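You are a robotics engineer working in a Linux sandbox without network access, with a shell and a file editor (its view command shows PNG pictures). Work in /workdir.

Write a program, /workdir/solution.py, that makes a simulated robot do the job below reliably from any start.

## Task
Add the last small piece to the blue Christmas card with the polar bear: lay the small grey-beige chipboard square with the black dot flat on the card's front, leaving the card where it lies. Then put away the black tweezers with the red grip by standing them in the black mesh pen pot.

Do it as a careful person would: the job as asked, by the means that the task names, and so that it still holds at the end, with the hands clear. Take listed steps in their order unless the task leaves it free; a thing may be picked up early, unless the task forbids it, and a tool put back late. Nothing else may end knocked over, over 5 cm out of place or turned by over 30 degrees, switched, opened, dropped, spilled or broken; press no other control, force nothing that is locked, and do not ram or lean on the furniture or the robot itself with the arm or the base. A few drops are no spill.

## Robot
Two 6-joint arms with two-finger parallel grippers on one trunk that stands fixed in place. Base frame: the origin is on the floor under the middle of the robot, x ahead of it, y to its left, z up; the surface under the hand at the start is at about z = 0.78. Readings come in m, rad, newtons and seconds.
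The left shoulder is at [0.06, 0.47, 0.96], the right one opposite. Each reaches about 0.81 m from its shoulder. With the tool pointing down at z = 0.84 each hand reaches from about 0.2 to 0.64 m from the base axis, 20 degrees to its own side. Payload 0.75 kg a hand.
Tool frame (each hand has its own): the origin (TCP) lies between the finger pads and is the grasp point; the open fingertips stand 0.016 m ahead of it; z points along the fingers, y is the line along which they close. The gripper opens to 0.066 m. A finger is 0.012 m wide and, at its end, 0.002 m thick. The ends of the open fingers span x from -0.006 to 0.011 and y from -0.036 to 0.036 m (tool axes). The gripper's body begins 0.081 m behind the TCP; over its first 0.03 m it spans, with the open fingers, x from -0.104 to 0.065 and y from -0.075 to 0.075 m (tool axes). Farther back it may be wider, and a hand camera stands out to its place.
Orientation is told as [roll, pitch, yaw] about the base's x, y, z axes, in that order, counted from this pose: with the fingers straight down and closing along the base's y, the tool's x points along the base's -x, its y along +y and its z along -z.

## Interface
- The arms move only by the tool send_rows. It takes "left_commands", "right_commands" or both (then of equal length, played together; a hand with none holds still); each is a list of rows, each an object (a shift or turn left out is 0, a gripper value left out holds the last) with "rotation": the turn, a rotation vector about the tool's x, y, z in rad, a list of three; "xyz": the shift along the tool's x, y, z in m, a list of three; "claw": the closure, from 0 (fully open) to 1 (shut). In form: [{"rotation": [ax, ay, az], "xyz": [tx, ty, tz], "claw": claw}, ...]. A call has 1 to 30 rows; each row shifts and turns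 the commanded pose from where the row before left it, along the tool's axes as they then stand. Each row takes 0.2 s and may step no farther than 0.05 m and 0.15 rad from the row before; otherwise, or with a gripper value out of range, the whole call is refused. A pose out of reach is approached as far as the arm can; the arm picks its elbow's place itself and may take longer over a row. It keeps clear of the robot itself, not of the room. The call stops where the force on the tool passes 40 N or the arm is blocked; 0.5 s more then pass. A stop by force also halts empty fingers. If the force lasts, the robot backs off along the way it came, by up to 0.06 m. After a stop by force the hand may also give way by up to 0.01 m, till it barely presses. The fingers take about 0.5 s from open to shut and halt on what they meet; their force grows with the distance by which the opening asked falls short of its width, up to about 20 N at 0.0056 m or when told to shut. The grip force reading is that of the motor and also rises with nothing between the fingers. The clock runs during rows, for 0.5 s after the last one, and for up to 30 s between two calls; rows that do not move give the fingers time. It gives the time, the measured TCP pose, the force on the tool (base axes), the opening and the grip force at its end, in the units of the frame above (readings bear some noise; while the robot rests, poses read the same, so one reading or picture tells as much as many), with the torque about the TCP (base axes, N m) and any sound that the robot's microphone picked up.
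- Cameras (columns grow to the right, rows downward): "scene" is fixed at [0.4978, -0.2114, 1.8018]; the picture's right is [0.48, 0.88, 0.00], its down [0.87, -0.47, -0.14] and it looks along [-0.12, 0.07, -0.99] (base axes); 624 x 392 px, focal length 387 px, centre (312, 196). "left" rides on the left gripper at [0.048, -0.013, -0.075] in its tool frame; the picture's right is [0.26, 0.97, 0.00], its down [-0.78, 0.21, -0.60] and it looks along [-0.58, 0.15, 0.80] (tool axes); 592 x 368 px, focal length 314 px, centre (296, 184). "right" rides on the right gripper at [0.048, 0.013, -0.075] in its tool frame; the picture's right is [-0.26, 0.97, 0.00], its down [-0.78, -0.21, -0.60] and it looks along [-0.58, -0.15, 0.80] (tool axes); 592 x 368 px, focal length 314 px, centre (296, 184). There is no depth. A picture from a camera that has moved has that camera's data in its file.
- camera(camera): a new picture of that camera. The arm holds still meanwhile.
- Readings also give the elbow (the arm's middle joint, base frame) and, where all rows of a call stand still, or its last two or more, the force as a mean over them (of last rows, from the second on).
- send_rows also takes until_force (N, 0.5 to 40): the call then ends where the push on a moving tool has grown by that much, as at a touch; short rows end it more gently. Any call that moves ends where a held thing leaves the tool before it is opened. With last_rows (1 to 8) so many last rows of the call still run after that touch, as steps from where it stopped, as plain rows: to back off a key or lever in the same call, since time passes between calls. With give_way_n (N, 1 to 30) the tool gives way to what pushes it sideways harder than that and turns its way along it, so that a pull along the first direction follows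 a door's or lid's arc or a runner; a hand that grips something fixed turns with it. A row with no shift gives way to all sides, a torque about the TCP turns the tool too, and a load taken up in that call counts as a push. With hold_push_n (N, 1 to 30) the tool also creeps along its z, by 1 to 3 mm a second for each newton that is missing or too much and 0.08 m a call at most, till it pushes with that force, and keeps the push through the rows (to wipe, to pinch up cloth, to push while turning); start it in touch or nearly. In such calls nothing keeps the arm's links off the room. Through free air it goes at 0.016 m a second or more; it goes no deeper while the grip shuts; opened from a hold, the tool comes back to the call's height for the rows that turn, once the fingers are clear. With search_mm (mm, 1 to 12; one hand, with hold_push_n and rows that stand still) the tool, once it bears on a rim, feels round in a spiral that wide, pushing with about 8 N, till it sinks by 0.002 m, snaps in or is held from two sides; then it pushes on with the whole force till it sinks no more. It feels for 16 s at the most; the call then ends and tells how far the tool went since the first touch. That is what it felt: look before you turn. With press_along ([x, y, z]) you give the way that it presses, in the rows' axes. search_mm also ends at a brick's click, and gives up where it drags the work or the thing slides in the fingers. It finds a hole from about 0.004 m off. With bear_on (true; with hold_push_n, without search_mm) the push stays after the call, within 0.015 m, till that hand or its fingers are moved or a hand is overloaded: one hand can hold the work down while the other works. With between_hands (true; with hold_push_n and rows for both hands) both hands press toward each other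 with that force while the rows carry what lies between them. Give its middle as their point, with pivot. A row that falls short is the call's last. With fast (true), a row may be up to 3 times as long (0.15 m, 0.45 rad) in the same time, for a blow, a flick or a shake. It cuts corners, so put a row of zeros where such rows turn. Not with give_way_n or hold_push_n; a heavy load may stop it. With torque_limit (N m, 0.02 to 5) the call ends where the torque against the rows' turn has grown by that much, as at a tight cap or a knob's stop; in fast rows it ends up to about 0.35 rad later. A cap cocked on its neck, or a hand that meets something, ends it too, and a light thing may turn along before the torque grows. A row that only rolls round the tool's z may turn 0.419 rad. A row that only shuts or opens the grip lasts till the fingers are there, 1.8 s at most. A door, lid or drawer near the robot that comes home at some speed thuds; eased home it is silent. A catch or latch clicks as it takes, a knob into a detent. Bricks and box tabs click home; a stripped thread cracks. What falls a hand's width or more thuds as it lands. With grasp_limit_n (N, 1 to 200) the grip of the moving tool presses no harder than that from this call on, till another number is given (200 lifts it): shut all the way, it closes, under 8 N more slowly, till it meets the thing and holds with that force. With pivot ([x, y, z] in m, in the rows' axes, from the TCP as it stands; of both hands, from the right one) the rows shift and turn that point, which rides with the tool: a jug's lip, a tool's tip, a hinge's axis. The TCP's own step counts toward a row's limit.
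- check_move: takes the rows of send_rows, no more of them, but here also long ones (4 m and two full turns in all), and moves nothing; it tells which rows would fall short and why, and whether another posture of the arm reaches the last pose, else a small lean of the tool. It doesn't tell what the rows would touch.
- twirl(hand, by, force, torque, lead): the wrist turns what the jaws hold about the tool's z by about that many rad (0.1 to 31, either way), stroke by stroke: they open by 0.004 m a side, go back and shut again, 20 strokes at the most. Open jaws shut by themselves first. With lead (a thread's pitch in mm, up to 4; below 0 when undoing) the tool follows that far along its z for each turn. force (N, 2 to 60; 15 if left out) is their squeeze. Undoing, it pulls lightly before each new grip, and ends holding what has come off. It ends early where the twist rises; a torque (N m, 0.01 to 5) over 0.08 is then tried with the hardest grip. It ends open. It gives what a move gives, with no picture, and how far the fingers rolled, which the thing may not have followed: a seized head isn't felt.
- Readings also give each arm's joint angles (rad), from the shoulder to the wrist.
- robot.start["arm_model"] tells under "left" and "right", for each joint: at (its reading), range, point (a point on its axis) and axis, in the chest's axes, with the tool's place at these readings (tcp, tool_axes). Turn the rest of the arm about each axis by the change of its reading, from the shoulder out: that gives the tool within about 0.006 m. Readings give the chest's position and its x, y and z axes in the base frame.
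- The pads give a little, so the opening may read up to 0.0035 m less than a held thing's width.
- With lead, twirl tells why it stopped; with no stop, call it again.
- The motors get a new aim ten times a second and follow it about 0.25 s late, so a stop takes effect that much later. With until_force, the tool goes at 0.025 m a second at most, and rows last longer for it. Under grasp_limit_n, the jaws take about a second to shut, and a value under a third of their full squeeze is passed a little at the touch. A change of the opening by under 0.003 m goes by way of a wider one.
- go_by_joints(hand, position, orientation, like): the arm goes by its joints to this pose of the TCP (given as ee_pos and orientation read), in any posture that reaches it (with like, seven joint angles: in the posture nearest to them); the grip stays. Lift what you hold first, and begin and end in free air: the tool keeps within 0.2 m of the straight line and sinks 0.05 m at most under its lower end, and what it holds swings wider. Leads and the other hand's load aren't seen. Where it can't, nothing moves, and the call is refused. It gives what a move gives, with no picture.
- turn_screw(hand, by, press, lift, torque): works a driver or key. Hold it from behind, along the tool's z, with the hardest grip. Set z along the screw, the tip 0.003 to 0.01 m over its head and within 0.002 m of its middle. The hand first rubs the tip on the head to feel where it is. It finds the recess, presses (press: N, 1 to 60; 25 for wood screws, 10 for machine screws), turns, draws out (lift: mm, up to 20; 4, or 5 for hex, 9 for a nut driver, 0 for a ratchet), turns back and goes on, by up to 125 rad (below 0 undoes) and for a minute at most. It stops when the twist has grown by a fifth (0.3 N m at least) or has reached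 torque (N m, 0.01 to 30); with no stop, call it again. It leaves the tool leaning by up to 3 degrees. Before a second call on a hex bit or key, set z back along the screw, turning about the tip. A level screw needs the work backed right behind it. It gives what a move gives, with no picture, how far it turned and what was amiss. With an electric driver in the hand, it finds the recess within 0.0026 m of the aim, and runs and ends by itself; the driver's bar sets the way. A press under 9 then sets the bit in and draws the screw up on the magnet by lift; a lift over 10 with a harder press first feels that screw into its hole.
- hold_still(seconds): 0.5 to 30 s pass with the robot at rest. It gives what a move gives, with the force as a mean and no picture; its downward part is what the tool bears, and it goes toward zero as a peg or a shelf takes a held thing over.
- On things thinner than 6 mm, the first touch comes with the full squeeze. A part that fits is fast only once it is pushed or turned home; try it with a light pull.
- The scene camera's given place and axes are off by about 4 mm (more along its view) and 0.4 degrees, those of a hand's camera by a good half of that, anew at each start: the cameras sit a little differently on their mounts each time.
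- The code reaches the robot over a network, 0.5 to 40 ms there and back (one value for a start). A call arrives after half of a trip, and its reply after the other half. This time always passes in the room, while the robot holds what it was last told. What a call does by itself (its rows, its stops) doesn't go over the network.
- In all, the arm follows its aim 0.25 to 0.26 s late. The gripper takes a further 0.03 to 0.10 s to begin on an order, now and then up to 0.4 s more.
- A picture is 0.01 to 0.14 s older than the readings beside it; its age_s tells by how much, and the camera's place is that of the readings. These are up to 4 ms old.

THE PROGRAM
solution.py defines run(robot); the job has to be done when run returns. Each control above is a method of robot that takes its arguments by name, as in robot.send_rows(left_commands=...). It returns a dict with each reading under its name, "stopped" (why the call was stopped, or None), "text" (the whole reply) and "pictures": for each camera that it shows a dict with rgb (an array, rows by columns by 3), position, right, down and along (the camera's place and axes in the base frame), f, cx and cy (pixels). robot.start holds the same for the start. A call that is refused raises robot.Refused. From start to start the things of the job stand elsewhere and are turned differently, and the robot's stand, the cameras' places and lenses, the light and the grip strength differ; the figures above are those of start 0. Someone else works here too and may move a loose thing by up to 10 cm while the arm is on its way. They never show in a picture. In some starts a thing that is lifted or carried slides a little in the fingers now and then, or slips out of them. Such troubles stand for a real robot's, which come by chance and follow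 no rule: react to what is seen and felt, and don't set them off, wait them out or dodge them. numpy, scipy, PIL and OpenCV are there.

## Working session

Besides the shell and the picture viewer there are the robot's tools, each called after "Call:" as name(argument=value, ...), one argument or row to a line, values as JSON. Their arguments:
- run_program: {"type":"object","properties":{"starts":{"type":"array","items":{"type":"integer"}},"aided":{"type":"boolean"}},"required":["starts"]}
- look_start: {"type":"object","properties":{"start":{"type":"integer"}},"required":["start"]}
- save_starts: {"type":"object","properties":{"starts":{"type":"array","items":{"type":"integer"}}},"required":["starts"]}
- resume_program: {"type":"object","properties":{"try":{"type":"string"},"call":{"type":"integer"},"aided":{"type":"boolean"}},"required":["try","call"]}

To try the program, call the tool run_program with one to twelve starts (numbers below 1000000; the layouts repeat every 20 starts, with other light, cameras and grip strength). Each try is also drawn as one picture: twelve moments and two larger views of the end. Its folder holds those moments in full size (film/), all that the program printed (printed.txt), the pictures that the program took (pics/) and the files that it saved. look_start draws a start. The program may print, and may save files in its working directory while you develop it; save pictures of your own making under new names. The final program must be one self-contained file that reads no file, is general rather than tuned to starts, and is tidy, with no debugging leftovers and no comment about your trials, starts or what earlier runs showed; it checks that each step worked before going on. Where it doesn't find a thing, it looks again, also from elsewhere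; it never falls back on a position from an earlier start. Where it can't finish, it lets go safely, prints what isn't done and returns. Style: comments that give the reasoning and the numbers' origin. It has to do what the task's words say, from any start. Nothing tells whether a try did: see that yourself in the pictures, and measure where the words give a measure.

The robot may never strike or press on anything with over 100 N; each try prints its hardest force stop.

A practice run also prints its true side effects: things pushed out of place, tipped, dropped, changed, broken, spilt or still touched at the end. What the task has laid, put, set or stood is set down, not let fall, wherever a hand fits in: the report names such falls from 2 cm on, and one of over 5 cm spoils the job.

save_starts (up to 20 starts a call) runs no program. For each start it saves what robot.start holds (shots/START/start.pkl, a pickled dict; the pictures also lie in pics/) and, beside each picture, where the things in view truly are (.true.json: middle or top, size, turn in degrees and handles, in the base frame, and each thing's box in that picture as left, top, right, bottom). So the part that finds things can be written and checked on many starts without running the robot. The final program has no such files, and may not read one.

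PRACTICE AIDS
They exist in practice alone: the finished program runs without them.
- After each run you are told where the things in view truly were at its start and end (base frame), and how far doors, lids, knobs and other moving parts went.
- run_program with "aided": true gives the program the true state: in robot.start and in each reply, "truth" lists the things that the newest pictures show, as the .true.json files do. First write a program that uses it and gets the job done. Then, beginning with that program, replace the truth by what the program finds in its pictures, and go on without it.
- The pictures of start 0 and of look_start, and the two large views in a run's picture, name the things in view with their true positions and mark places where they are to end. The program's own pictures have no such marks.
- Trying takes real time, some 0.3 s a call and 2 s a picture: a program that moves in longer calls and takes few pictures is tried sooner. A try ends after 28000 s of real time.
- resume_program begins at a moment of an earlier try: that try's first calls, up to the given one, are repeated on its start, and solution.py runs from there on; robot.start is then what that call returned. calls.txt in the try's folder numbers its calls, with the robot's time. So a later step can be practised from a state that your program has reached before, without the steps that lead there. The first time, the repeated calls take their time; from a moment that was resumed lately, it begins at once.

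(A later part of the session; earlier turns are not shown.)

View /tmp/a.png

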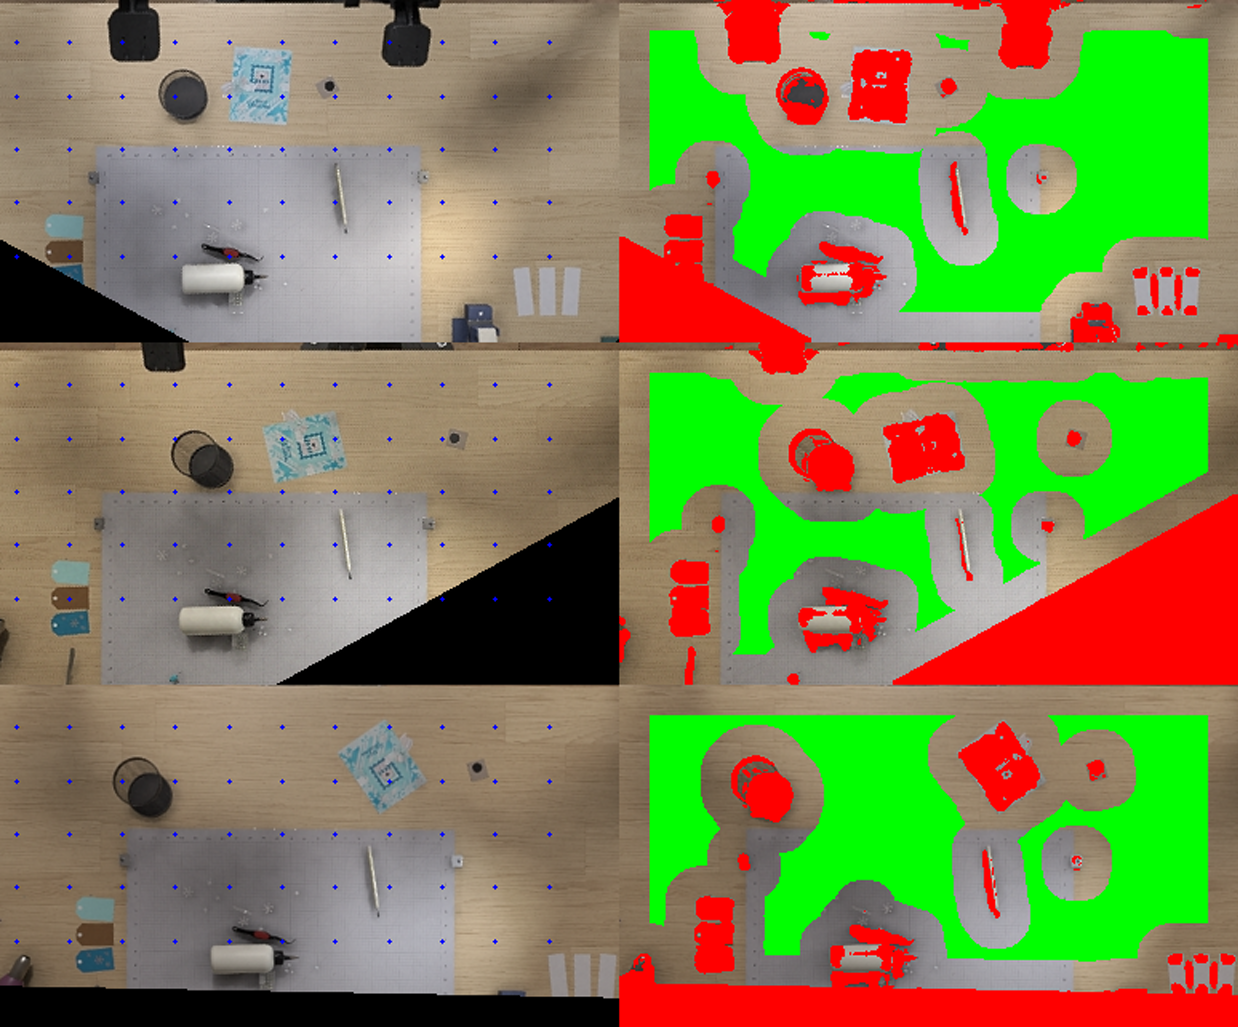

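```bash
cd /workdir && wc -l src/*.py && cat src/a_head.py && cat src/c_arm.py
```

```text
  118 src/a_head.py
  353 src/b_see.py
  308 src/c_arm.py
  397 src/d_job.py
   67 src/z_dev.py
   33 src/z_exp.py
   16 src/z_probe.py
 1292 total
"""Lay the chipboard square on the Christmas card, then stand the tweezers in the pen pot.

The fixed camera tells roughly where things are. The arm's readings are degrees off, so
before a grasp the hand finds its true tilt and height from two pictures of the table's
texture, and from then on it steers by its own camera. Each thing is looked at again just
before it is touched, and each step is checked and, if need be, done again.

Lengths are in metres and angles in radians, in the base frame unless told otherwise.
"""
import copy
from collections import namedtuple
from contextlib import suppress
from itertools import product

import cv2
import numpy as np
from scipy.ndimage import gaussian_filter1d
from scipy.optimize import least_squares
from scipy.spatial.transform import Rotation

DEG = np.pi / 180
UP = np.array([0.0, 0.0, 1.0])

# The room. The table's height is given; the cutting mat on it is 6 mm thick.
TABLE_Z = 0.780
MAT_Z = 0.786
SAFE_Z = 0.93       # with the TCP this high, the fingers pass 3 cm over the pot, the tallest thing
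# Middle and half size of the part of the table that the arms can get to.
WORK_MIDDLE = (0.54, -0.05)
WORK_HALF = (0.32, 0.58)

# The things' shapes, measured in rectified close-up pictures.
SQUARE_HALF = np.array([0.0165, 0.018])
SQUARE_TOP = 0.001
DOT_PLACE = np.array([0.0, 0.0045, 0.0])    # from the square's middle
DOT_RADIUS = 0.009
CARD_HALF = np.array([0.0695, 0.0535])      # the card's x runs from its fold to the greeting
CARD_TOP = 0.005                            # its raised middle panel
STAMP_X = -0.0125                           # the dark blue frame round the bear
STAMP_HALF = np.array([0.0235, 0.0195])
# The ribbon bow reaches to (-3, -9) mm on the card; here the square lies flat beside it.
LAY_PLACE = np.array([-0.014, 0.011, 0.0])
# On the tweezers, with x toward the points, from the surface under the spot to grip: where the
# handle widens into the red pad, and so is too broad to roll over between the fingers.
TAIL = np.array([-0.042, 0.0, 0.005])
RIVET = np.array([-0.035, 0.0, 0.006])
PAD = np.array([0.019, 0.0, 0.010])
PAD_HALF = np.array([0.0145, 0.007])
POINTS = np.array([0.078, 0.0, 0.005])
POT_RADIUS = 0.039                          # middle of the rim's wire
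POT_FOOT_RADIUS = 0.035
POT_HEIGHT = 0.098
POT_FLOOR = 0.003

# The hand, in tool axes, with y counted outward from a finger's inner face: the two corners
# of a fingertip and the edges that run back from them, triangulated with the hand's camera.
TIP_NEAR = np.array([0.0092, 0.0, 0.016])
TIP_FAR = np.array([-0.0012, 0.0, 0.016])
EDGE_NEAR = np.array([0.178, 0.507, -1.0])
EDGE_FAR = np.array([-0.359, 0.098, -1.0])
FULL_OPENING = 0.066

# A thing's middle at the height of the surface that it lies on, and its turn about z.
Thing = namedtuple("Thing", "place yaw")


class Setback(Exception):
    """A step did not go as it should; the message tells what was seen or felt."""


# ---------------------------------------------------------------- geometry

def rotation(vector):
    return Rotation.from_rotvec(vector).as_matrix()


def rotation_vector(matrix):
    return Rotation.from_matrix(matrix).as_rotvec()


def heading(angle):
    """Level unit vectors at these angles from the x axis."""
    return np.stack([np.cos(angle), np.sin(angle), np.zeros_like(angle)], -1)


def circle(count):
    return heading(np.linspace(0, 2 * np.pi, count, endpoint=False))


def wrapped(angle, period=2 * np.pi):
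    return (angle + period / 2) % period - period / 2


def level_distance(a, b):
    return np.linalg.norm((np.asarray(a) - b)[..., :2], axis=-1)


def on_thing(thing, points):
    """Points given in a thing's own axes, in the base frame."""
    return thing.place + np.asarray(points) @ rotation(UP * thing.yaw).T


def rectangle(half, count):
    """Points along a rectangle's sides, clear of its corners, and their outward normals."""
    normals = np.repeat(circle(4), count, axis=0)
    along = np.tile(np.linspace(-0.8, 0.8, count), 4)[:, None] * np.cross(UP, normals)
    return (normals + along) * [*half, 0], normals


def hand_axes(yaw, pitch=0.0, roll=0.0):
    """Tool axes with the fingers down, then swung toward yaw by pitch and to its left by roll."""
    return Rotation.from_euler("ZXY", [yaw, roll, -pitch]).as_matrix() @ np.diag([-1.0, 1.0, -1.0])


def hand_yaw(axes):
    return np.arctan2(-axes[0, 1], axes[1, 1])


# ---------------------------------------------------------------- the arm

JOINTS = [0, 1, 3, 4, 5, 6]     # the readings have a seventh entry that does not move
SHOULDER, ELBOW = 1, 2


class Kinematics:
    """One arm: a waist, a shoulder and an elbow, then a wrist whose three axes meet in a point."""

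    def __init__(self, start, side):
        model = start["arm_model"][side]
        chest, chest_axes = np.array(start["chest position"]), np.array(start["chest axes"])
        self.points = np.array(model["point"])[JOINTS] @ chest_axes + chest
        self.axes = np.array(model["axis"])[JOINTS] @ chest_axes
        self.tcp = model["tcp"] @ chest_axes + chest
        self.tool = Rotation.from_matrix((model["tool_axes"] @ chest_axes).T).as_matrix()
        # From here on the model is told for all joints at zero.
        self.tcp, self.tool, self.points, self.axes = self.chain(-np.array(model["at"])[JOINTS])
        self.limits = np.array(model["range"])[JOINTS] + [0.03, -0.03]
        # A nearly straight elbow makes friction read as a large force, a nearly straight wrist
        # spins its two rolls, and a fully bent one brings the gripper up to the forearm.
        self.limits[ELBOW, 0] = 0.52
        self.limits[4] = 0.25, 2.03

    def chain(self, joints):
        """The TCP, the tool's axes, and a point on each joint's axis with that axis."""
        turn, shift, points, axes = np.eye(3), np.zeros(3), [], []
        for point, axis, step in zip(self.points, self.axes, rotation(self.axes * joints[:, None])):
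            points.append(turn @ point + shift)
            axes.append(turn @ axis)
            turn, shift = turn @ step, shift + turn @ (point - step @ point)
        return turn @ self.tcp + shift, turn @ self.tool, np.array(points), np.array(axes)

    def forward(self, joints):
        return self.chain(joints)[:2]

    def inverse(self, position, axes):
        """The joints for a pose, elbow up and wrist bent down; stretched if it is too far."""
        shoulder, elbow, wrist = self.points[[1, 2, 4]]
        aim = position + axes @ self.tool.T @ (wrist - self.tcp) - shoulder
        upper, fore = (complex(link[0], link[2]) for link in (elbow - shoulder, wrist - elbow))
        span = complex(np.hypot(*aim[:2]), aim[2])
        cosine = (abs(span) ** 2 - abs(upper) ** 2 - abs(fore) ** 2) / (2 * abs(upper * fore))
        bend = np.angle(fore / upper) + np.arccos(np.clip(cosine, -1, 1))
        dip = np.angle((upper + fore * np.exp(-1j * bend)) / span)
        return self.with_wrist([np.arctan2(aim[1], aim[0]) * np.sign(self.axes[0, 2]), dip, bend], axes)

    def with_wrist(self, joints, axes):
        """The first three of these joints, and the wrist's three that give the tool these axes."""
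        joints = np.r_[joints[:3], 0, 0, 0]
        basis = np.column_stack([self.axes[3], self.axes[4], np.cross(self.axes[3], self.axes[4])])
        rest = self.tool @ self.forward(joints)[1].T @ axes @ self.tool.T
        joints[3:] = Rotation.from_matrix(basis.T @ rest @ basis).as_euler("XYX")
        joints[5] *= np.sign(self.axes[3] @ self.axes[5])
        return joints

    def allows(self, joints):
        return bool(np.all((joints > self.limits[:, 0]) & (joints < self.limits[:, 1])))

    def in_turns(self, path):
        """The path, with shoulder and elbow taking turns where the arm is stretched.

        When they turn against each other their friction reads as up to 24 N over the sine of the
        arm's bend, which nears the 40 N of a force stop from an elbow angle of 0.95 down. The joint
        that raises the hand goes first. A repeated row is a pause that lets the two slacken.
        """
        stretched = np.flatnonzero(path[:, ELBOW] < 0.95)
        if len(stretched) == 0:
            return path
        first, last = max(stretched[0] - 1, 0), stretched[-1] + 1
        part = path[first:last + 1]
        done = np.r_[0, np.cumsum(np.linalg.norm(np.diff(part, axis=0), axis=1) + 1e-9)]
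        change = part[-1] - part[0]
        legs = part[0] + change * done[:, None] / done[-1]
        axes = [self.forward(joints)[1] for joints in part]
        if change[SHOULDER] * change[ELBOW] < 0:
            lowering = np.arange(6) == (SHOULDER if change[SHOULDER] > 0 else ELBOW)
            legs = np.vstack([np.where(lowering, part[0], legs), np.where(lowering, legs, legs[-1])])
            axes += axes[-1:] * len(part)
        return np.vstack([path[:first + 1], *map(self.with_wrist, legs, axes), path[last + 1:]])

    def lag(self, joints):
        """How far each joint's command is from the joint: by sag, and either way by friction.

        The figures are fitted to the readings; both grow with the lever that the weight has.
        """
        tcp, _, points, axes = self.chain(joints)
        outward = np.cross(axes[1], UP)
        arm, forearm = (points[4] - points[1]) @ outward - 0.45, (tcp - points[2]) @ outward - 0.3
        sag = [0, -0.017 - 0.05 * arm, -0.006 - 0.056 * forearm, -0.001, -0.001, 0]
        friction = [0.0026, 0.02 + 0.03 * arm, 0.008, 0.0036, 0.005, 0.0033]
        return np.array(sag), np.array(friction)


def on_finger(points, side, opening):
    """Points of a finger in tool axes; side is the sign of that finger's y."""
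    return (np.asarray(points) + [0, opening / 2, 0]) * [1, side, 1]


def camera_mount(view, opening):
    """Where the hand's camera truly sits, from the fingertips' outline in a view in tool axes."""
    corners = np.array([TIP_NEAR + 0.018 * EDGE_NEAR, TIP_NEAR, TIP_FAR, TIP_FAR + 0.015 * EDGE_FAR])
    shares = np.linspace(0.15, 0.85, 10)[:, None]
    edge = np.vstack([a + (b - a) * shares for a, b in zip(corners, corners[1:])])
    points = np.vstack([on_finger(edge, side, opening) for side in (-1, 1)])
    along = np.gradient(view.project(points).reshape(2, 3, -1, 2), axis=2)
    normals = (along[..., ::-1] * [1, -1] * np.reshape([1, -1], (2, 1, 1, 1))).reshape(-1, 2)
    normals /= np.linalg.norm(normals, axis=1, keepdims=True)

    def outline(shift):
        pixels = view.project(points - shift)
        return pixels, pixels + normals

    light = np.exp(view.tones[..., LIGHT])
    shifts = np.mgrid[-8:9, -8:9, -8:9].reshape(3, -1).T * 0.001
    pixels = outline(shifts[:, None])[0]
    score = capped(np.log(sample(light, pixels + 3 * normals) / sample(light, pixels - 3 * normals)), 0.7)
    shift, share = fit_outline(light, outline, shifts[score.sum(1).argmax()], np.full(3, 0.003))
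    return view.position + shift, share


class Arm:
    """One arm with its camera. Poses in and out are true ones, as far as they are known."""

    def __init__(self, robot, side):
        self.robot, self.side, self.reply = robot, side, robot.start
        self.model = Kinematics(robot.start, side)
        self.shoulder = self.model.points[1]
        self.twist, self.rise = np.eye(3), 0.0      # from the read pose to the true one
        # At rest the shoulder and the elbow hang this much under their command.
        self.command = self.joints + [0, -0.009, -0.006, 0, 0, 0]
        self.adrift = False                         # whether a stop has left the command unknown
        self.learnt_lag = np.zeros((2, 6))          # beyond the model's, turning back and forth
        picture = robot.start["pictures"][side]
        self.wood = wood_tone(picture)
        position, axes = self.read_pose
        self.given_mount = View(picture, self.wood).moved(position, axes.T, -position)
        self.mount, self.mount_quality = camera_mount(self.given_mount, self.opening)

    @property
    def read_pose(self):
        turn = Rotation.from_euler("xyz", self.reply[self.side + "_orientation"]).as_matrix()
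        return np.array(self.reply[self.side + "_ee_pos"]), turn @ hand_axes(0.0)

    @property
    def pose(self):
        position, axes = self.read_pose
        return position + UP * self.rise, self.twist @ axes

    @property
    def joints(self):
        return self.model.inverse(*self.read_pose)

    @property
    def opening(self):
        return self.reply[self.side + "_width"]

    def joints_for(self, position, axes):
        return self.model.inverse(position - UP * self.rise, self.twist.T @ axes)

    def reaches(self, position, axes):
        return self.model.allows(self.joints_for(position, axes))

    def bearing(self, place):
        return np.arctan2(*(place - self.shoulder)[1::-1])

    # ---- moving

    def send(self, commands, claw=None, **options):
        """Play joint commands as rows, one each."""
        for first in range(0, len(commands), 30):
            rows = []
            for command in commands[first:first + 30]:
                (p0, r0), (p1, r1) = self.model.forward(self.command), self.model.forward(command)
                rows.append({"xyz": (r0.T @ (p1 - p0)).tolist(),
                             "rotation": rotation_vector(r0.T @ r1).tolist(),
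                             **({} if claw is None else {"claw": claw})})
                self.command = command
            self.reply = self.robot.send_rows(**{self.side + "_commands": rows}, **options)
            if self.reply["stopped"] or "out of reach" in self.reply["text"]:
                self.command, self.adrift = self.joints, True
                raise Setback(self.reply["stopped"] or f"the {self.side} arm fell short")

    def path(self, position, axes, speed):
        """Joints along the straight line to a pose, one set a row; an arc if that is out of reach."""
        start, goal = self.joints, self.joints_for(position, axes)
        if not self.model.allows(goal):
            raise Setback(f"the {self.side} hand cannot reach {np.round(position, 3)}")
        begin, end = self.model.forward(start)[0], self.model.forward(goal)[0]
        # A row takes 0.2 s; the joints may turn 3 rad for each metre of that speed.
        length = max(np.linalg.norm(end - begin), np.linalg.norm(goal - start) / 3)
        count = int(length / (0.2 * speed)) + 1
        # The last row's way is spread over three, so that the arm does not swing on.
        shares = (np.r_[1:count, count - 0.45, count - 0.15, count] / count)[:, None]
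        arc = start + (goal - start) * shares
        line = np.array([self.model.inverse(point, self.model.forward(joints)[1])
                         for point, joints in zip(begin + (end - begin) * shares, arc)])
        return self.model.in_turns(np.vstack([start, line if self.model.allows(line) else arc]))

    def follow(self, path):
        """Lead each joint by its lag, the way that it turns. Gives the ways that they last turned."""
        ways, commands = np.zeros(6), [self.command]
        anchor = path[0]
        for before, joints in zip(path, path[1:]):
            if not (joints - before)[[SHOULDER, ELBOW]].any():
                ways[[SHOULDER, ELBOW]] = 0
            # Less than a step of the encoders (1.5 mrad) is not worth crossing the friction for.
            turning = np.abs(joints - anchor) > 0.001
            ways = np.where(turning, np.sign(joints - anchor), ways)
            anchor = np.where(turning, joints, anchor)
            sag, friction = self.model.lag(joints)
            learnt = self.learnt_lag.mean(0) + ways * np.diff(self.learnt_lag, axis=0)[0] / 2
            command = joints + sag + ways * friction + learnt
            (p0, r0), (p1, r1) = self.model.forward(commands[-1]), self.model.forward(command)
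            size = max(np.linalg.norm(p1 - p0) / 0.047, np.linalg.norm(rotation_vector(r0.T @ r1)) / 0.14)
            commands += list(np.linspace(commands[-1], command, int(size) + 2)[1:])
        self.send(commands[1:])
        return ways

    def move(self, position, axes, speed=0.18, within=0.004):
        """Go through free air to a pose, and correct until the readings are this close to it."""
        for _ in range(4):
            path = self.path(position, axes, speed)
            ways = self.follow(path)
            short = path[-1] - self.joints
            if self.adrift:
                # The arm sags after a stop; where the next move ends tells what the command is.
                self.command, self.adrift = self.command - short, False
            else:
                self.learnt_lag += 0.6 * np.clip(short, -0.008, 0.008) * [ways < 0, ways > 0]
                self.learnt_lag = np.clip(self.learnt_lag, -0.025, 0.025)
            if np.linalg.norm(self.pose[0] - position) < within:
                return
        if np.linalg.norm(self.pose[0] - position) > within + 0.006:
            raise Setback(f"the {self.side} hand is held up on its way")

    def shift(self, offset, **options):
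        position, axes = self.pose
        self.move(position + offset, axes, **options)

    def touch_down(self, position, axes, press):
        """Lower onto a surface expected at this pose, until the hand stays `press` above its aim.

        The force readings are mostly friction, but the soft arm is a spring of under 1 N a mm.
        Gives how far above the expected height the hand has stopped.
        """
        for depth in np.arange(press + 0.001, press + 0.012, 0.002):
            self.follow(self.path(position - UP * depth, axes, 0.02))
            above = self.pose[0][2] - position[2]
            if above + depth > press:
                # Left like this, the joints would creep on and pin the fingers to the table.
                neutral = self.joints + self.model.lag(self.joints)[0] + self.learnt_lag.mean(0)
                self.send(np.linspace(self.command, neutral, 4)[1:3])
                return self.pose[0][2] - position[2]
        raise Setback("no surface was felt where it was seen")

    def set_opening(self, opening, **options):
        self.send([self.command] * 2, float(np.clip(1 - opening / FULL_OPENING, 0, 1)), **options)

    def grip(self, force):
        """Shut the fingers with this force, wait until they stand, and give their opening."""
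        for _ in range(5):
            before = self.opening
            self.set_opening(0.0, grasp_limit_n=force)
            if abs(before - self.opening) < 0.0004:
                break
        return self.opening

    # ---- looking

    def look(self):
        """A view from the hand with the fingers blanked out; view.hand is the hand's pose then."""
        view = View(self.robot.camera(camera=self.side)["pictures"][self.side], self.wood)
        axes = view.axes @ self.given_mount.axes.T
        position = view.position - axes @ self.given_mount.position
        if self.mount_quality < 0.95 and self.opening > 0.06:
            again = camera_mount(view.moved(position, axes.T, -position), self.opening)
            if again[1] > self.mount_quality:
                self.mount, self.mount_quality = again
        view.position = position + axes @ self.mount
        blade = [TIP_NEAR, TIP_FAR, TIP_NEAR + 0.065 * EDGE_NEAR, TIP_FAR + 0.085 * EDGE_FAR,
                 [-0.02, 0.07, -0.05]]
        root = [[0.016, 0.024, -0.029], [0.016, 0.09, -0.029], [-0.02, 0.07, -0.05]]
        hidden = np.zeros(view.tones.shape[:2], np.uint8)
        for side in (-1, 1):
            for part in (blade, root):
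                pixels = view.project(position + on_finger(part, side, self.opening) @ axes.T)
                cv2.fillConvexPoly(hidden, cv2.convexHull(np.int32(np.round(pixels))), 1)
        view.tones[cv2.dilate(hidden, np.ones((5, 5))) > 0] = np.nan
        view = view.moved(position, self.twist, UP * self.rise)
        view.hand = position + UP * self.rise, self.twist @ axes
        return view

    def level(self, first, second, places):
        """Correct the hand's pose from two views and a thing's place in each; gives the second anew."""
        position, axes = second.hand
        turn, rise = level_error((first, second), (first.hand[0], position), places)
        if np.linalg.norm(rotation_vector(turn @ self.twist)) > 12 * DEG or abs(self.rise + rise) > 0.02:
            raise Setback("the pictures give no likely tilt and height of the hand")
        self.twist, self.rise = turn @ self.twist, self.rise + rise
        view = second.moved(position, turn, UP * rise)
        view.hand = position + UP * rise, turn @ axes
        return view

    def forget_level(self):
        """The correction holds only near the posture in which it was found."""
        self.twist, self.rise = np.eye(3), 0.0
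```

```bash
cd /workdir && cat src/d_job.py && cat src/z_dev.py && cat build.sh
```

```text
# ---------------------------------------------------------------- choosing poses

# How a thing is taken: with what opening and squeeze, and the widths that tell that it is held.
# The views are where the hand looks from, from the grasp pose in tool axes: far enough apart to
# level it by.
Grasp = namedtuple("Grasp", "name finder opening force widths views")
# 7 mm to spare on each side of the board, and a squeeze light enough not to buckle it.
SQUARE = Grasp("the square", find_square, 0.05, 10, (0.029, 0.04),
               np.array([[0.03, 0, -0.10], [0, 0, -0.055]]))
# The tweezers lie among other things: the fingers open only 5 mm wider a side than the handle,
# and the hand keeps farther back while they are still wide open.
TWEEZERS = Grasp("the tweezers", find_tweezers, 0.023, 12, (0.004, 0.019),
                 np.array([[0.04, 0, -0.13], [0.025, 0, -0.075]]))

CARRY_HEIGHT = 0.018                    # of the square: over the card's bow, yet hardly a fall
POINTS_GAP = 0.007                      # over the pot's floor at letting go: the height's error
OVER_POT = UP * (POT_HEIGHT + 0.015)    # from there to where the points clear the rim by 25 mm
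SIDE_TURNS = np.arange(0, 360, 90) * DEG
ALL_TURNS = np.arange(0, 360, 15) * DEG


def touching(place, axes, opening=0.0):
    """The TCP's position when the fingertips stand on a level surface, either side of this place."""
    corners = np.array([TIP_NEAR, TIP_FAR]) @ axes.T
    # An upright finger stands on its whole end, a leaning one on its lower corner.
    weights = np.exp(-corners[:, 2] / 0.003)
    # The finger's outer side stands out 2 mm beyond its inner face, and is as much wider.
    lowest = corners[:, 2].min() - abs(axes[2, 1]) * opening / 2 - 0.002 * np.abs(axes[2, :2]).sum()
    return place - np.r_[weights @ corners[:, :2] / weights.sum(), lowest]


def backed_off(position, axes):
    """The place back along the fingers from which the hand is clear of everything on the table."""
    return position + axes[:, 2] * max(0.0, SAFE_Z - position[2]) / axes[2, 2]


def hand_points(position, axes, opening):
    """Points on the fingers' edges and on the front of the gripper's body, whose size is given."""
    body = np.mgrid[-0.104:0.065:8j, -0.075:0.075:7j, -0.081:-0.081:1j].reshape(3, -1).T
    back = np.linspace(0, 0.1, 21)[:, None]
    edges = np.vstack([TIP_NEAR + back * EDGE_NEAR, TIP_FAR + back * EDGE_FAR])
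    return position + np.vstack([body] + [on_finger(edges, side, opening) for side in (-1, 1)]) @ axes.T


def clearance(points, pot):
    """The gap between the pot's wall and the nearest of these points."""
    if pot is None:
        return np.inf
    gaps = [abs(level_distance(points, pot.place) - POT_RADIUS), points[:, 2] - pot.place[2] - POT_HEIGHT]
    return np.hypot(*np.maximum(gaps, 0)).min()


def strain(arm, position, axes, offsets, pot=None):
    """The cost of a pose: it grows as the elbow straightens and the wrist rolls.

    It is infinite if the pose, or one at these offsets from it, is out of reach or near the pot.
    The last 2 cm of reach (the elbow under 0.72) cost much, since the readings err by half of that.
    """
    for offset in np.vstack([heading(arm.bearing(position)) * 0.004, offsets]):
        if (not arm.reaches(position + offset, axes)
                or clearance(hand_points(position + offset, axes, FULL_OPENING), pot) < 0.01):
            return np.inf
    joints = arm.joints_for(position, axes)
    stretch = np.maximum([0.9, 0.72] - joints[ELBOW], 0) @ [0.6, 2.0]
    return stretch + 0.15 * abs(joints[3]) + 0.1 * joints[5] ** 2


def easiest_yaw(arm, thing, pitch, turns, pot):
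    """The cost and the hand's yaw for holding the square here, out of these turns from its sides."""
    def cost(turn):
        axes = hand_axes(thing.yaw + turn, pitch)
        askew = abs(wrapped(turn, 90 * DEG))
        return askew + strain(arm, touching(thing.place, axes), axes, axes @ SQUARE.views[0], pot)
    return min((cost(turn), thing.yaw + turn) for turn in turns)


def plan_square(arms, square, goal, pot):
    """The arm, yaw and pitch for taking the square so that it can be laid at the goal; or None.

    The hand may lean to reach farther, by the same angle at both ends so that the square stays flat.
    """
    best, plan = np.inf, None
    for pitch, arm in product(np.array([0, 10, 20, 28, 35]) * DEG, arms):
        cost, yaw = easiest_yaw(arm, square, pitch, SIDE_TURNS, pot)
        if pitch + cost < best:
            cost += pitch + easiest_yaw(arm, goal, pitch, ALL_TURNS, pot)[0]
            if cost < best:
                best, plan = cost, (arm, yaw, pitch)
    return plan


def goal_on(card):
    return Thing(on_thing(card, LAY_PLACE + UP * CARD_TOP), card.yaw)


def handover_place(scene):
    """A patch of bare wood midway between the arms, where one can lay the square for the other."""
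    points, tones = scene.plan(TABLE_Z, 0.004, (0.38, 0.0), 0.14)
    room = cv2.distanceTransform(np.pad(np.uint8(is_wood(tones)), 1), cv2.DIST_L2, 3)[1:-1, 1:-1] * 0.004
    if room.max() < 0.04:
        raise Setback("no arm reaches both the square and the card")
    return Thing(points[peak((room >= 0.04) - np.abs(points[..., 1]))], 0.0)


def plan_tweezers(arms, tweezers, pot):
    """The arm and its axes for taking the tweezers.

    The more the fingers lean toward the points, the less the hand has to swing to stand the
    tweezers up; at 45 degrees its camera is only 15 mm over the table. To reach far and to keep
    off what lies beyond, the hand also rolls and yaws outward. The roll is small, or the outer
    finger would pass over the 9 mm high handle; the yaw just turns the tweezers as the grip shuts.
    """
    best, plan = np.inf, None
    for arm, pitch, skew in product(arms, np.array([38, 45, 30, 22]) * DEG, np.arange(-44, 45, 4) * DEG):
        outward = arm.bearing(tweezers.place) - tweezers.yaw
        axes = hand_axes(tweezers.yaw + skew, pitch, 16 * DEG * np.sin(outward - skew))
        cost = abs(skew - 10 * DEG * np.sin(outward)) + 2 * abs(pitch - 38 * DEG)
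        cost += 5 * level_distance(pot.place, arm.shoulder)
        if cost < best:
            cost += strain(arm, touching(tweezers.place, axes), axes, TWEEZERS.views @ axes.T, pot)
        if cost < best:
            best, plan = cost, (arm, axes)
    if plan is None:
        raise Setback("no hand can get at the tweezers")
    return plan


def vantages(axes):
    """Offsets from over the pot at which the fingers hide less of it: a near one and a high one."""
    forward = heading(hand_yaw(axes))
    return np.array([0.05 * forward, 0.085 * forward + 0.11 * UP])


def plan_standing(arm, tail, points, pot):
    """The hand's axes, and its offset from the pot's foot, for standing the tweezers in the pot.

    Their two ends are given in tool axes. They lean a little, the tail away from the hand, and go
    where they and the fingers, which dip 2 cm into the pot, are equally far from its rim.
    """
    best, plan = np.inf, None
    along = (points - tail) / np.linalg.norm(points - tail)
    for lean, yaw in product(np.array([14, 22, 30]) * DEG, ALL_TURNS):
        axes = Rotation.align_vectors(hand_axes(yaw, lean).T[[2, 1]], [along, [0, 1, 0]], [1000, 1])[0]
        axes = axes.as_matrix()
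        parts = np.vstack([hand_points(0, axes, TWEEZERS.opening), np.linspace(tail, points, 25) @ axes.T])
        offsets = (heading(yaw) * np.arange(-0.02, 0.025, 0.002)[:, None]
                   + UP * (POT_FLOOR + POINTS_GAP) - axes @ points)
        gaps = [clearance(pot.place + offset + parts, pot) for offset in offsets]
        inside = offsets[np.argmax(gaps)]
        cost = 2 * lean + strain(arm, pot.place + inside, axes, [OVER_POT, *(OVER_POT + vantages(axes))])
        cost += 0.1 * np.linalg.norm(arm.joints_for(pot.place + inside, axes) - arm.joints)
        if cost < best and max(gaps) > 0.006:
            best, plan = cost, (axes, inside)
    if plan is None:
        raise Setback("the pot is out of reach")
    return plan


# ---------------------------------------------------------------- the job

class Job:
    def __init__(self, robot):
        self.robot = robot
        self.arms = [Arm(robot, "left"), Arm(robot, "right")]
        self.wood = wood_tone(robot.start["pictures"]["scene"])
        self.pot = None
        self.taken_from = {}    # for an arm that has gripped something: its read pose there

    # ---- finding

    def scene(self):
        return View(self.robot.camera(camera="scene")["pictures"]["scene"], self.wood)

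    def find(self, finder, name, scene):
        """Find a thing in the fixed camera's picture, or else look round with each hand."""
        thing = finder(scene) or finder(self.scene())
        for arm in self.arms:
            for inward in (20 * DEG, 55 * DEG):
                if thing is None:
                    yaw = -inward * np.sign(arm.shoulder[1])
                    arm.move(arm.shoulder + heading(yaw) * 0.36 + UP * 0.05, hand_axes(yaw), within=0.02)
                    thing = finder(arm.look())
            self.park(arm)
        if thing is None:
            raise Setback(f"no camera shows {name}")
        return thing

    # ---- handling

    def park(self, arm):
        """Draw the hand back along its fingers and rest it where it hides none of the work."""
        position, axes = arm.pose
        rest = arm.shoulder + [0.19, 0.05 * np.sign(arm.shoulder[1]), 0.14]
        if position[2] < SAFE_Z - 0.01:
            arm.move(backed_off(position, axes), axes, within=0.02)
        arm.forget_level()
        if np.linalg.norm(position - rest) > 0.03:
            arm.move(rest, hand_axes(0.0), within=0.02)

    def take(self, arm, grasp, thing, axes_for):
        """Close in on a thing by the hand's camera, stand the fingers beside it, and grip it."""
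        def look_from(offset, **options):
            arm.move(touching(thing.place, axes, opening) + offset, axes, **options)
            return arm.look()

        def found_again(view, within):
            seen = grasp.finder(view, thing)
            if seen is None or level_distance(seen.place, thing.place) > within:
                raise Setback(f"the hand does not see {grasp.name} at the same place as before")
            return seen

        axes, opening = axes_for(thing), grasp.opening
        far, near = grasp.views @ axes.T
        arm.move(backed_off(touching(thing.place, axes) + far, axes), axes, within=0.02)
        first = look_from(far)
        thing = found_again(first, 0.05)
        second = look_from(near)
        second = arm.level(first, second, (thing.place, found_again(second, 0.02).place))
        thing = found_again(second, 0.05)
        axes = axes_for(thing)
        # Set askew, a fingertip (2 cm long at the thing's top) needs more room.
        opening += 0.02 * abs(np.tan(wrapped(hand_yaw(axes) - thing.yaw, 90 * DEG)))
        arm.set_opening(opening)
        for _ in range(3):
            for _ in range(3):
                thing = found_again(look_from(UP * 0.012, speed=0.08, within=0.002), 0.012)
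                if level_distance(arm.pose[0], touching(thing.place, axes)) < 0.002:
                    break
            # The touch tells the hand's height better than the pictures did, and so the thing's place.
            arm.rise -= arm.touch_down(touching(thing.place, axes, opening), axes, 0.003)
            with suppress(Setback):
                thing = found_again(arm.look(), 0.015)
            if level_distance(arm.pose[0], touching(thing.place, axes)) < 0.0035:
                break
        self.taken_from[arm] = arm.read_pose
        arm.grip(grasp.force)
        self.check_held(arm, grasp)
        return Thing(thing.place, hand_yaw(axes))

    @staticmethod
    def check_held(arm, grasp):
        if not grasp.widths[0] < arm.opening < grasp.widths[1]:
            raise Setback(f"the fingers are {arm.opening * 1000:.0f} mm apart and do not hold {grasp.name}")

    def carry(self, arm, position, axes, speed=0.12):
        """Take what the hand holds straight to a pose, or over the pot if that is in the way."""
        start, start_axes = arm.pose
        turn = rotation_vector(axes @ start_axes.T)
        way = [(start + (position - start) * share, rotation(turn * share) @ start_axes)
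               for share in np.linspace(0, 1, 25)]
        if min(clearance(hand_points(*pose, arm.opening), self.pot) for pose in way) < 0.01:
            for point, point_axes in (way[0], way[-1]):
                arm.move(backed_off(point, point_axes), point_axes, speed, within=0.02)
        arm.move(position, axes, speed)

    def set_down(self, arm, position, axes):
        """Feel for the surface, ease off so that the opening fingers drag nothing, and let go."""
        arm.move(position + UP * 0.007, axes, speed=0.05)
        arm.touch_down(position, axes, 0.0025)
        arm.shift(UP * 0.001, speed=0.02)
        arm.set_opening(arm.opening + 0.009)
        del self.taken_from[arm]
        arm.shift(UP * 0.015, speed=0.05)

    def clear_hands(self):
        """Put back whatever a hand still holds, and park both arms with open fingers."""
        for arm in self.arms:
            if arm in self.taken_from and arm.grip(SQUARE.force) > TWEEZERS.widths[0]:
                position, axes = self.taken_from[arm]
                arm.forget_level()
                if arm.pose[0][2] > position[2] + 0.06:
                    arm.move(np.r_[arm.pose[0][:2], SAFE_Z + 0.06], arm.pose[1], within=0.02)
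                    arm.move(backed_off(position, axes), axes, within=0.02)
                self.carry(arm, position + UP * CARRY_HEIGHT, axes)
                self.set_down(arm, position, axes)
            self.taken_from.pop(arm, None)
            if arm.opening < 0.016:
                # Nearly shut fingers may have a thing hooked between them: straight up frees it.
                arm.set_opening(0.02)
                arm.shift(UP * 0.003, speed=0.03)
                arm.set_opening(0.032)
                arm.shift(UP * 0.025, speed=0.03)
            self.park(arm)
            if arm.opening < 0.06:
                arm.set_opening(FULL_OPENING)

    # ---- the two steps

    def place_square(self):
        scene = self.scene()
        square = self.find(find_square, SQUARE.name, scene)
        card = self.find(find_card, "the card", scene)
        self.pot = find_pot(scene)
        plan = plan_square(self.arms, square, goal_on(card), self.pot)
        goal = goal_on(card) if plan else handover_place(scene)
        arm, yaw, pitch = plan or plan_square(self.arms, square, goal, self.pot) or (None,) * 3
        if arm is None:
            raise Setback("the square is out of reach")
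        self.take(arm, SQUARE, square, lambda seen: hand_axes(yaw + wrapped(seen.yaw - yaw, 90 * DEG), pitch))
        arm.shift(UP * (CARRY_HEIGHT + CARD_TOP), speed=0.05)
        for _ in range(4):
            self.check_held(arm, SQUARE)
            axes = hand_axes(easiest_yaw(arm, goal, pitch, ALL_TURNS, self.pot)[1], pitch)
            self.carry(arm, touching(goal.place, axes) + UP * CARRY_HEIGHT, axes)
            if plan is None:
                self.set_down(arm, touching(goal.place, axes), axes)
                raise Setback("the square has to change hands")
            seen = find_card(arm.look(), card)
            if seen is None:
                raise Setback("the card is no longer under the hand")
            card, before, goal = seen, goal, goal_on(seen)
            if level_distance(goal.place, before.place) < 0.015:
                break
        else:
            raise Setback("the card shows at another place each time")
        self.check_held(arm, SQUARE)
        self.set_down(arm, touching(goal.place, axes), axes)
        arm.set_opening(FULL_OPENING)
        arm.move(touching(goal.place, axes) + axes @ SQUARE.views[0], axes)
        view = arm.look()
        square, card = find_square(view), find_card(view, card)
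        if not (square and card and level_distance(square.place, goal_on(card).place) < 0.015):
            raise Setback("the square does not lie at its place on the card")

    def hover_over_pot(self, arm, axes, offset):
        """Bring the hand to this offset from the pot's foot, as the hand's own camera sees it."""
        near, high = vantages(axes)
        for vantage in (near, high, near, high):
            arm.move(self.pot.place + offset + vantage, axes, within=0.01)
            seen = find_pot(arm.look(), self.pot.place, 0.18, least=0.3)
            if seen:
                self.pot = seen
                arm.move(seen.place + offset, axes)
                seen = find_pot(arm.look(), seen.place, 0.08, least=0.15)
            if seen and level_distance(seen.place, self.pot.place) < 0.02:
                self.pot = seen
                return
        raise Setback("the hand does not see the pot")

    def stow_tweezers(self):
        scene = self.scene()
        self.pot = self.find(find_pot, "the pot", scene)
        tweezers = self.find(find_tweezers, TWEEZERS.name, scene)
        arm = plan_tweezers(self.arms, tweezers, self.pot)[0]
        tweezers = self.take(arm, TWEEZERS, tweezers, lambda seen: plan_tweezers([arm], seen, self.pot)[1])
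        position, axes = arm.pose
        tail, points = (on_thing(tweezers, [TAIL, POINTS]) - position) @ axes
        trace(arm, "gripped")
        arm.move(backed_off(position, axes), axes, speed=0.1, within=0.02)
        trace(arm, "lifted")
        self.check_held(arm, TWEEZERS)
        arm.forget_level()
        axes, inside = plan_standing(arm, tail, points, self.pot)
        self.hover_over_pot(arm, axes, inside + OVER_POT)
        self.check_held(arm, TWEEZERS)
        arm.move(self.pot.place + inside, axes, speed=0.07)
        trace(arm, "low")
        arm.set_opening(arm.opening + 0.012)
        del self.taken_from[arm]
        trace(arm, "released")
        arm.move(backed_off(*arm.pose), axes, speed=0.06, within=0.02)
        arm.set_opening(FULL_OPENING)
        arm.move(self.pot.place + inside + OVER_POT + vantages(axes)[0], axes, within=0.02)
        trace(arm, "out")

    def attempt(self, step):
        """Try a step until it works, each time from a new look at the table. Tells whether it did."""
        for _ in range(ATTEMPTS):
            try:
                step()
                return True
            except (Setback, self.robot.Refused) as why:
                print("Setback:", why)
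            self.tidy_up()
        return False

    def tidy_up(self):
        for _ in range(ATTEMPTS):
            with suppress(Setback, self.robot.Refused):
                return self.clear_hands()


ATTEMPTS = 8


def run(robot):
    job = Job(robot)
    job.tidy_up()
    if not job.attempt(job.place_square):
        print("Not done: the square is not on the card, and the tweezers are not put away.")
        return
    job.tidy_up()
    if not job.attempt(job.stow_tweezers):
        print("Not done: the tweezers are not seen in the pot. The square is on the card.")
    job.tidy_up()


# ================================================================ DEV ONLY
import pickle, time as _time, traceback
np.set_printoptions(suppress=True, linewidth=200, precision=4)
LOG = []
import builtins
_TR = []
def print(*a):
    line = " ".join(str(x) for x in a); _TR.append(line)
    if not line.startswith(("#", "  ", "--", "ends", "chipb", "tweez", "pen p")) and line: builtins.print(line[:600] if "Trace" in line else line[:130])
def _truth(r):
    o = []
    for t in r.get("truth", []):
        if t["name"] in ("chipboard square", "tweezers", "pen pot", "card front"):
            k = (tuple(t["centre"]), t.get("yaw"), t.get("tilt"), t.get("now"))
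            if _truth.last.get(t["name"]) != k:
                o.append(f"{t['name'][:8]}{list(k[0])} y{k[1]} t{k[2]}" + (f" now{k[3]}" if k[3] else ""))
            _truth.last[t["name"]] = k
    return " ".join(o)
_truth.last = {}
class _Spy:
    def __init__(s, robot):
        s.r = robot; s.start = robot.start; s.Refused = robot.Refused; s.n = 0
        LOG.append(dict(tag="start", r=robot.start)); s.last = robot.start
    def __getattr__(s, name):
        def call(**kw):
            r = getattr(s.r, name)(**kw); s.n += 1
            if name != "camera": s.last = r
            LOG.append(dict(tag="pic" if name == "camera" else name, r=r, kw=kw, cam=kw.get("camera"), last=s.last, n=s.n))
            return r
        return call
def _wrap(name):
    f = getattr(Arm, name)
    def g(self, *a, **k):
        n0 = self.robot.n; res = "!"
        try:
            res = f(self, *a, **k); return res
        finally:
            p, R = self.pose; o = ""
            if name in ("move", "touch_down"):
                o = f"to {np.round(a[0], 4)} err {((p - a[0]) * 1e3).round(1)} deg {(rotation_vector(R @ a[1].T) / DEG).round(1)} F {self.reply[self.side + '_ft_force']}"
            if name == "level": o = f"twist {(rotation_vector(self.twist) / DEG).round(1)} rise {self.rise * 1e3:.1f}"
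            if name == "look":
                LOG[-1].update(twist=self.twist, rise=self.rise, mount=self.mount)
            print(f"#{self.robot.n}({self.robot.n - n0}) t{self.reply['time_s']} {self.side[0]} {name} {o} w{self.opening * 1e3:.1f}/{self.reply[self.side + '_grasp_force']}",
                  "!" if isinstance(res, str) else "", _truth(LOG[-1]["r"]))
    setattr(Arm, name, g)
for _n in ("move", "touch_down", "grip", "level", "look", "set_opening"): _wrap(_n)
def _wrapf(name):
    f = globals()[name]
    def g(*a, **k):
        r = f(*a, **k)
        print("   ", name, None if r is None else f"{(r.place * 1e3).round(1)} y{r.yaw / DEG:.1f}" if isinstance(r, Thing) else r)
        return r
    globals()[name] = g
for _n in ("find_square", "find_card", "find_pot", "find_tweezers"): _wrapf(_n)
SQUARE = SQUARE._replace(finder=find_square); TWEEZERS = TWEEZERS._replace(finder=find_tweezers)
def trace(arm, tag):
    print("--", tag); arm.look()
_run = run
def run(robot):
    print(_truth(robot.start))
    spy = _Spy(robot)
    try: _run(spy); spy.camera(camera="scene"); print("# end", _truth(LOG[-1]["r"]))
    except Exception: print("Trace", traceback.format_exc()[-550:])
    finally: pickle.dump(LOG, open("log.pkl", "wb")); open("trace.txt", "w").write("\n".join(_TR) + "\n")
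#!/bin/bash
# ./build.sh dev  -> with tracing;  ./build.sh -> final
cd /workdir; cat src/a_head.py src/b_see.py src/c_arm.py src/d_job.py > solution.py
[ "$1" = dev ] && cat src/z_dev.py >> solution.py
python3 -c "import solution"; wc -l solution.py
```

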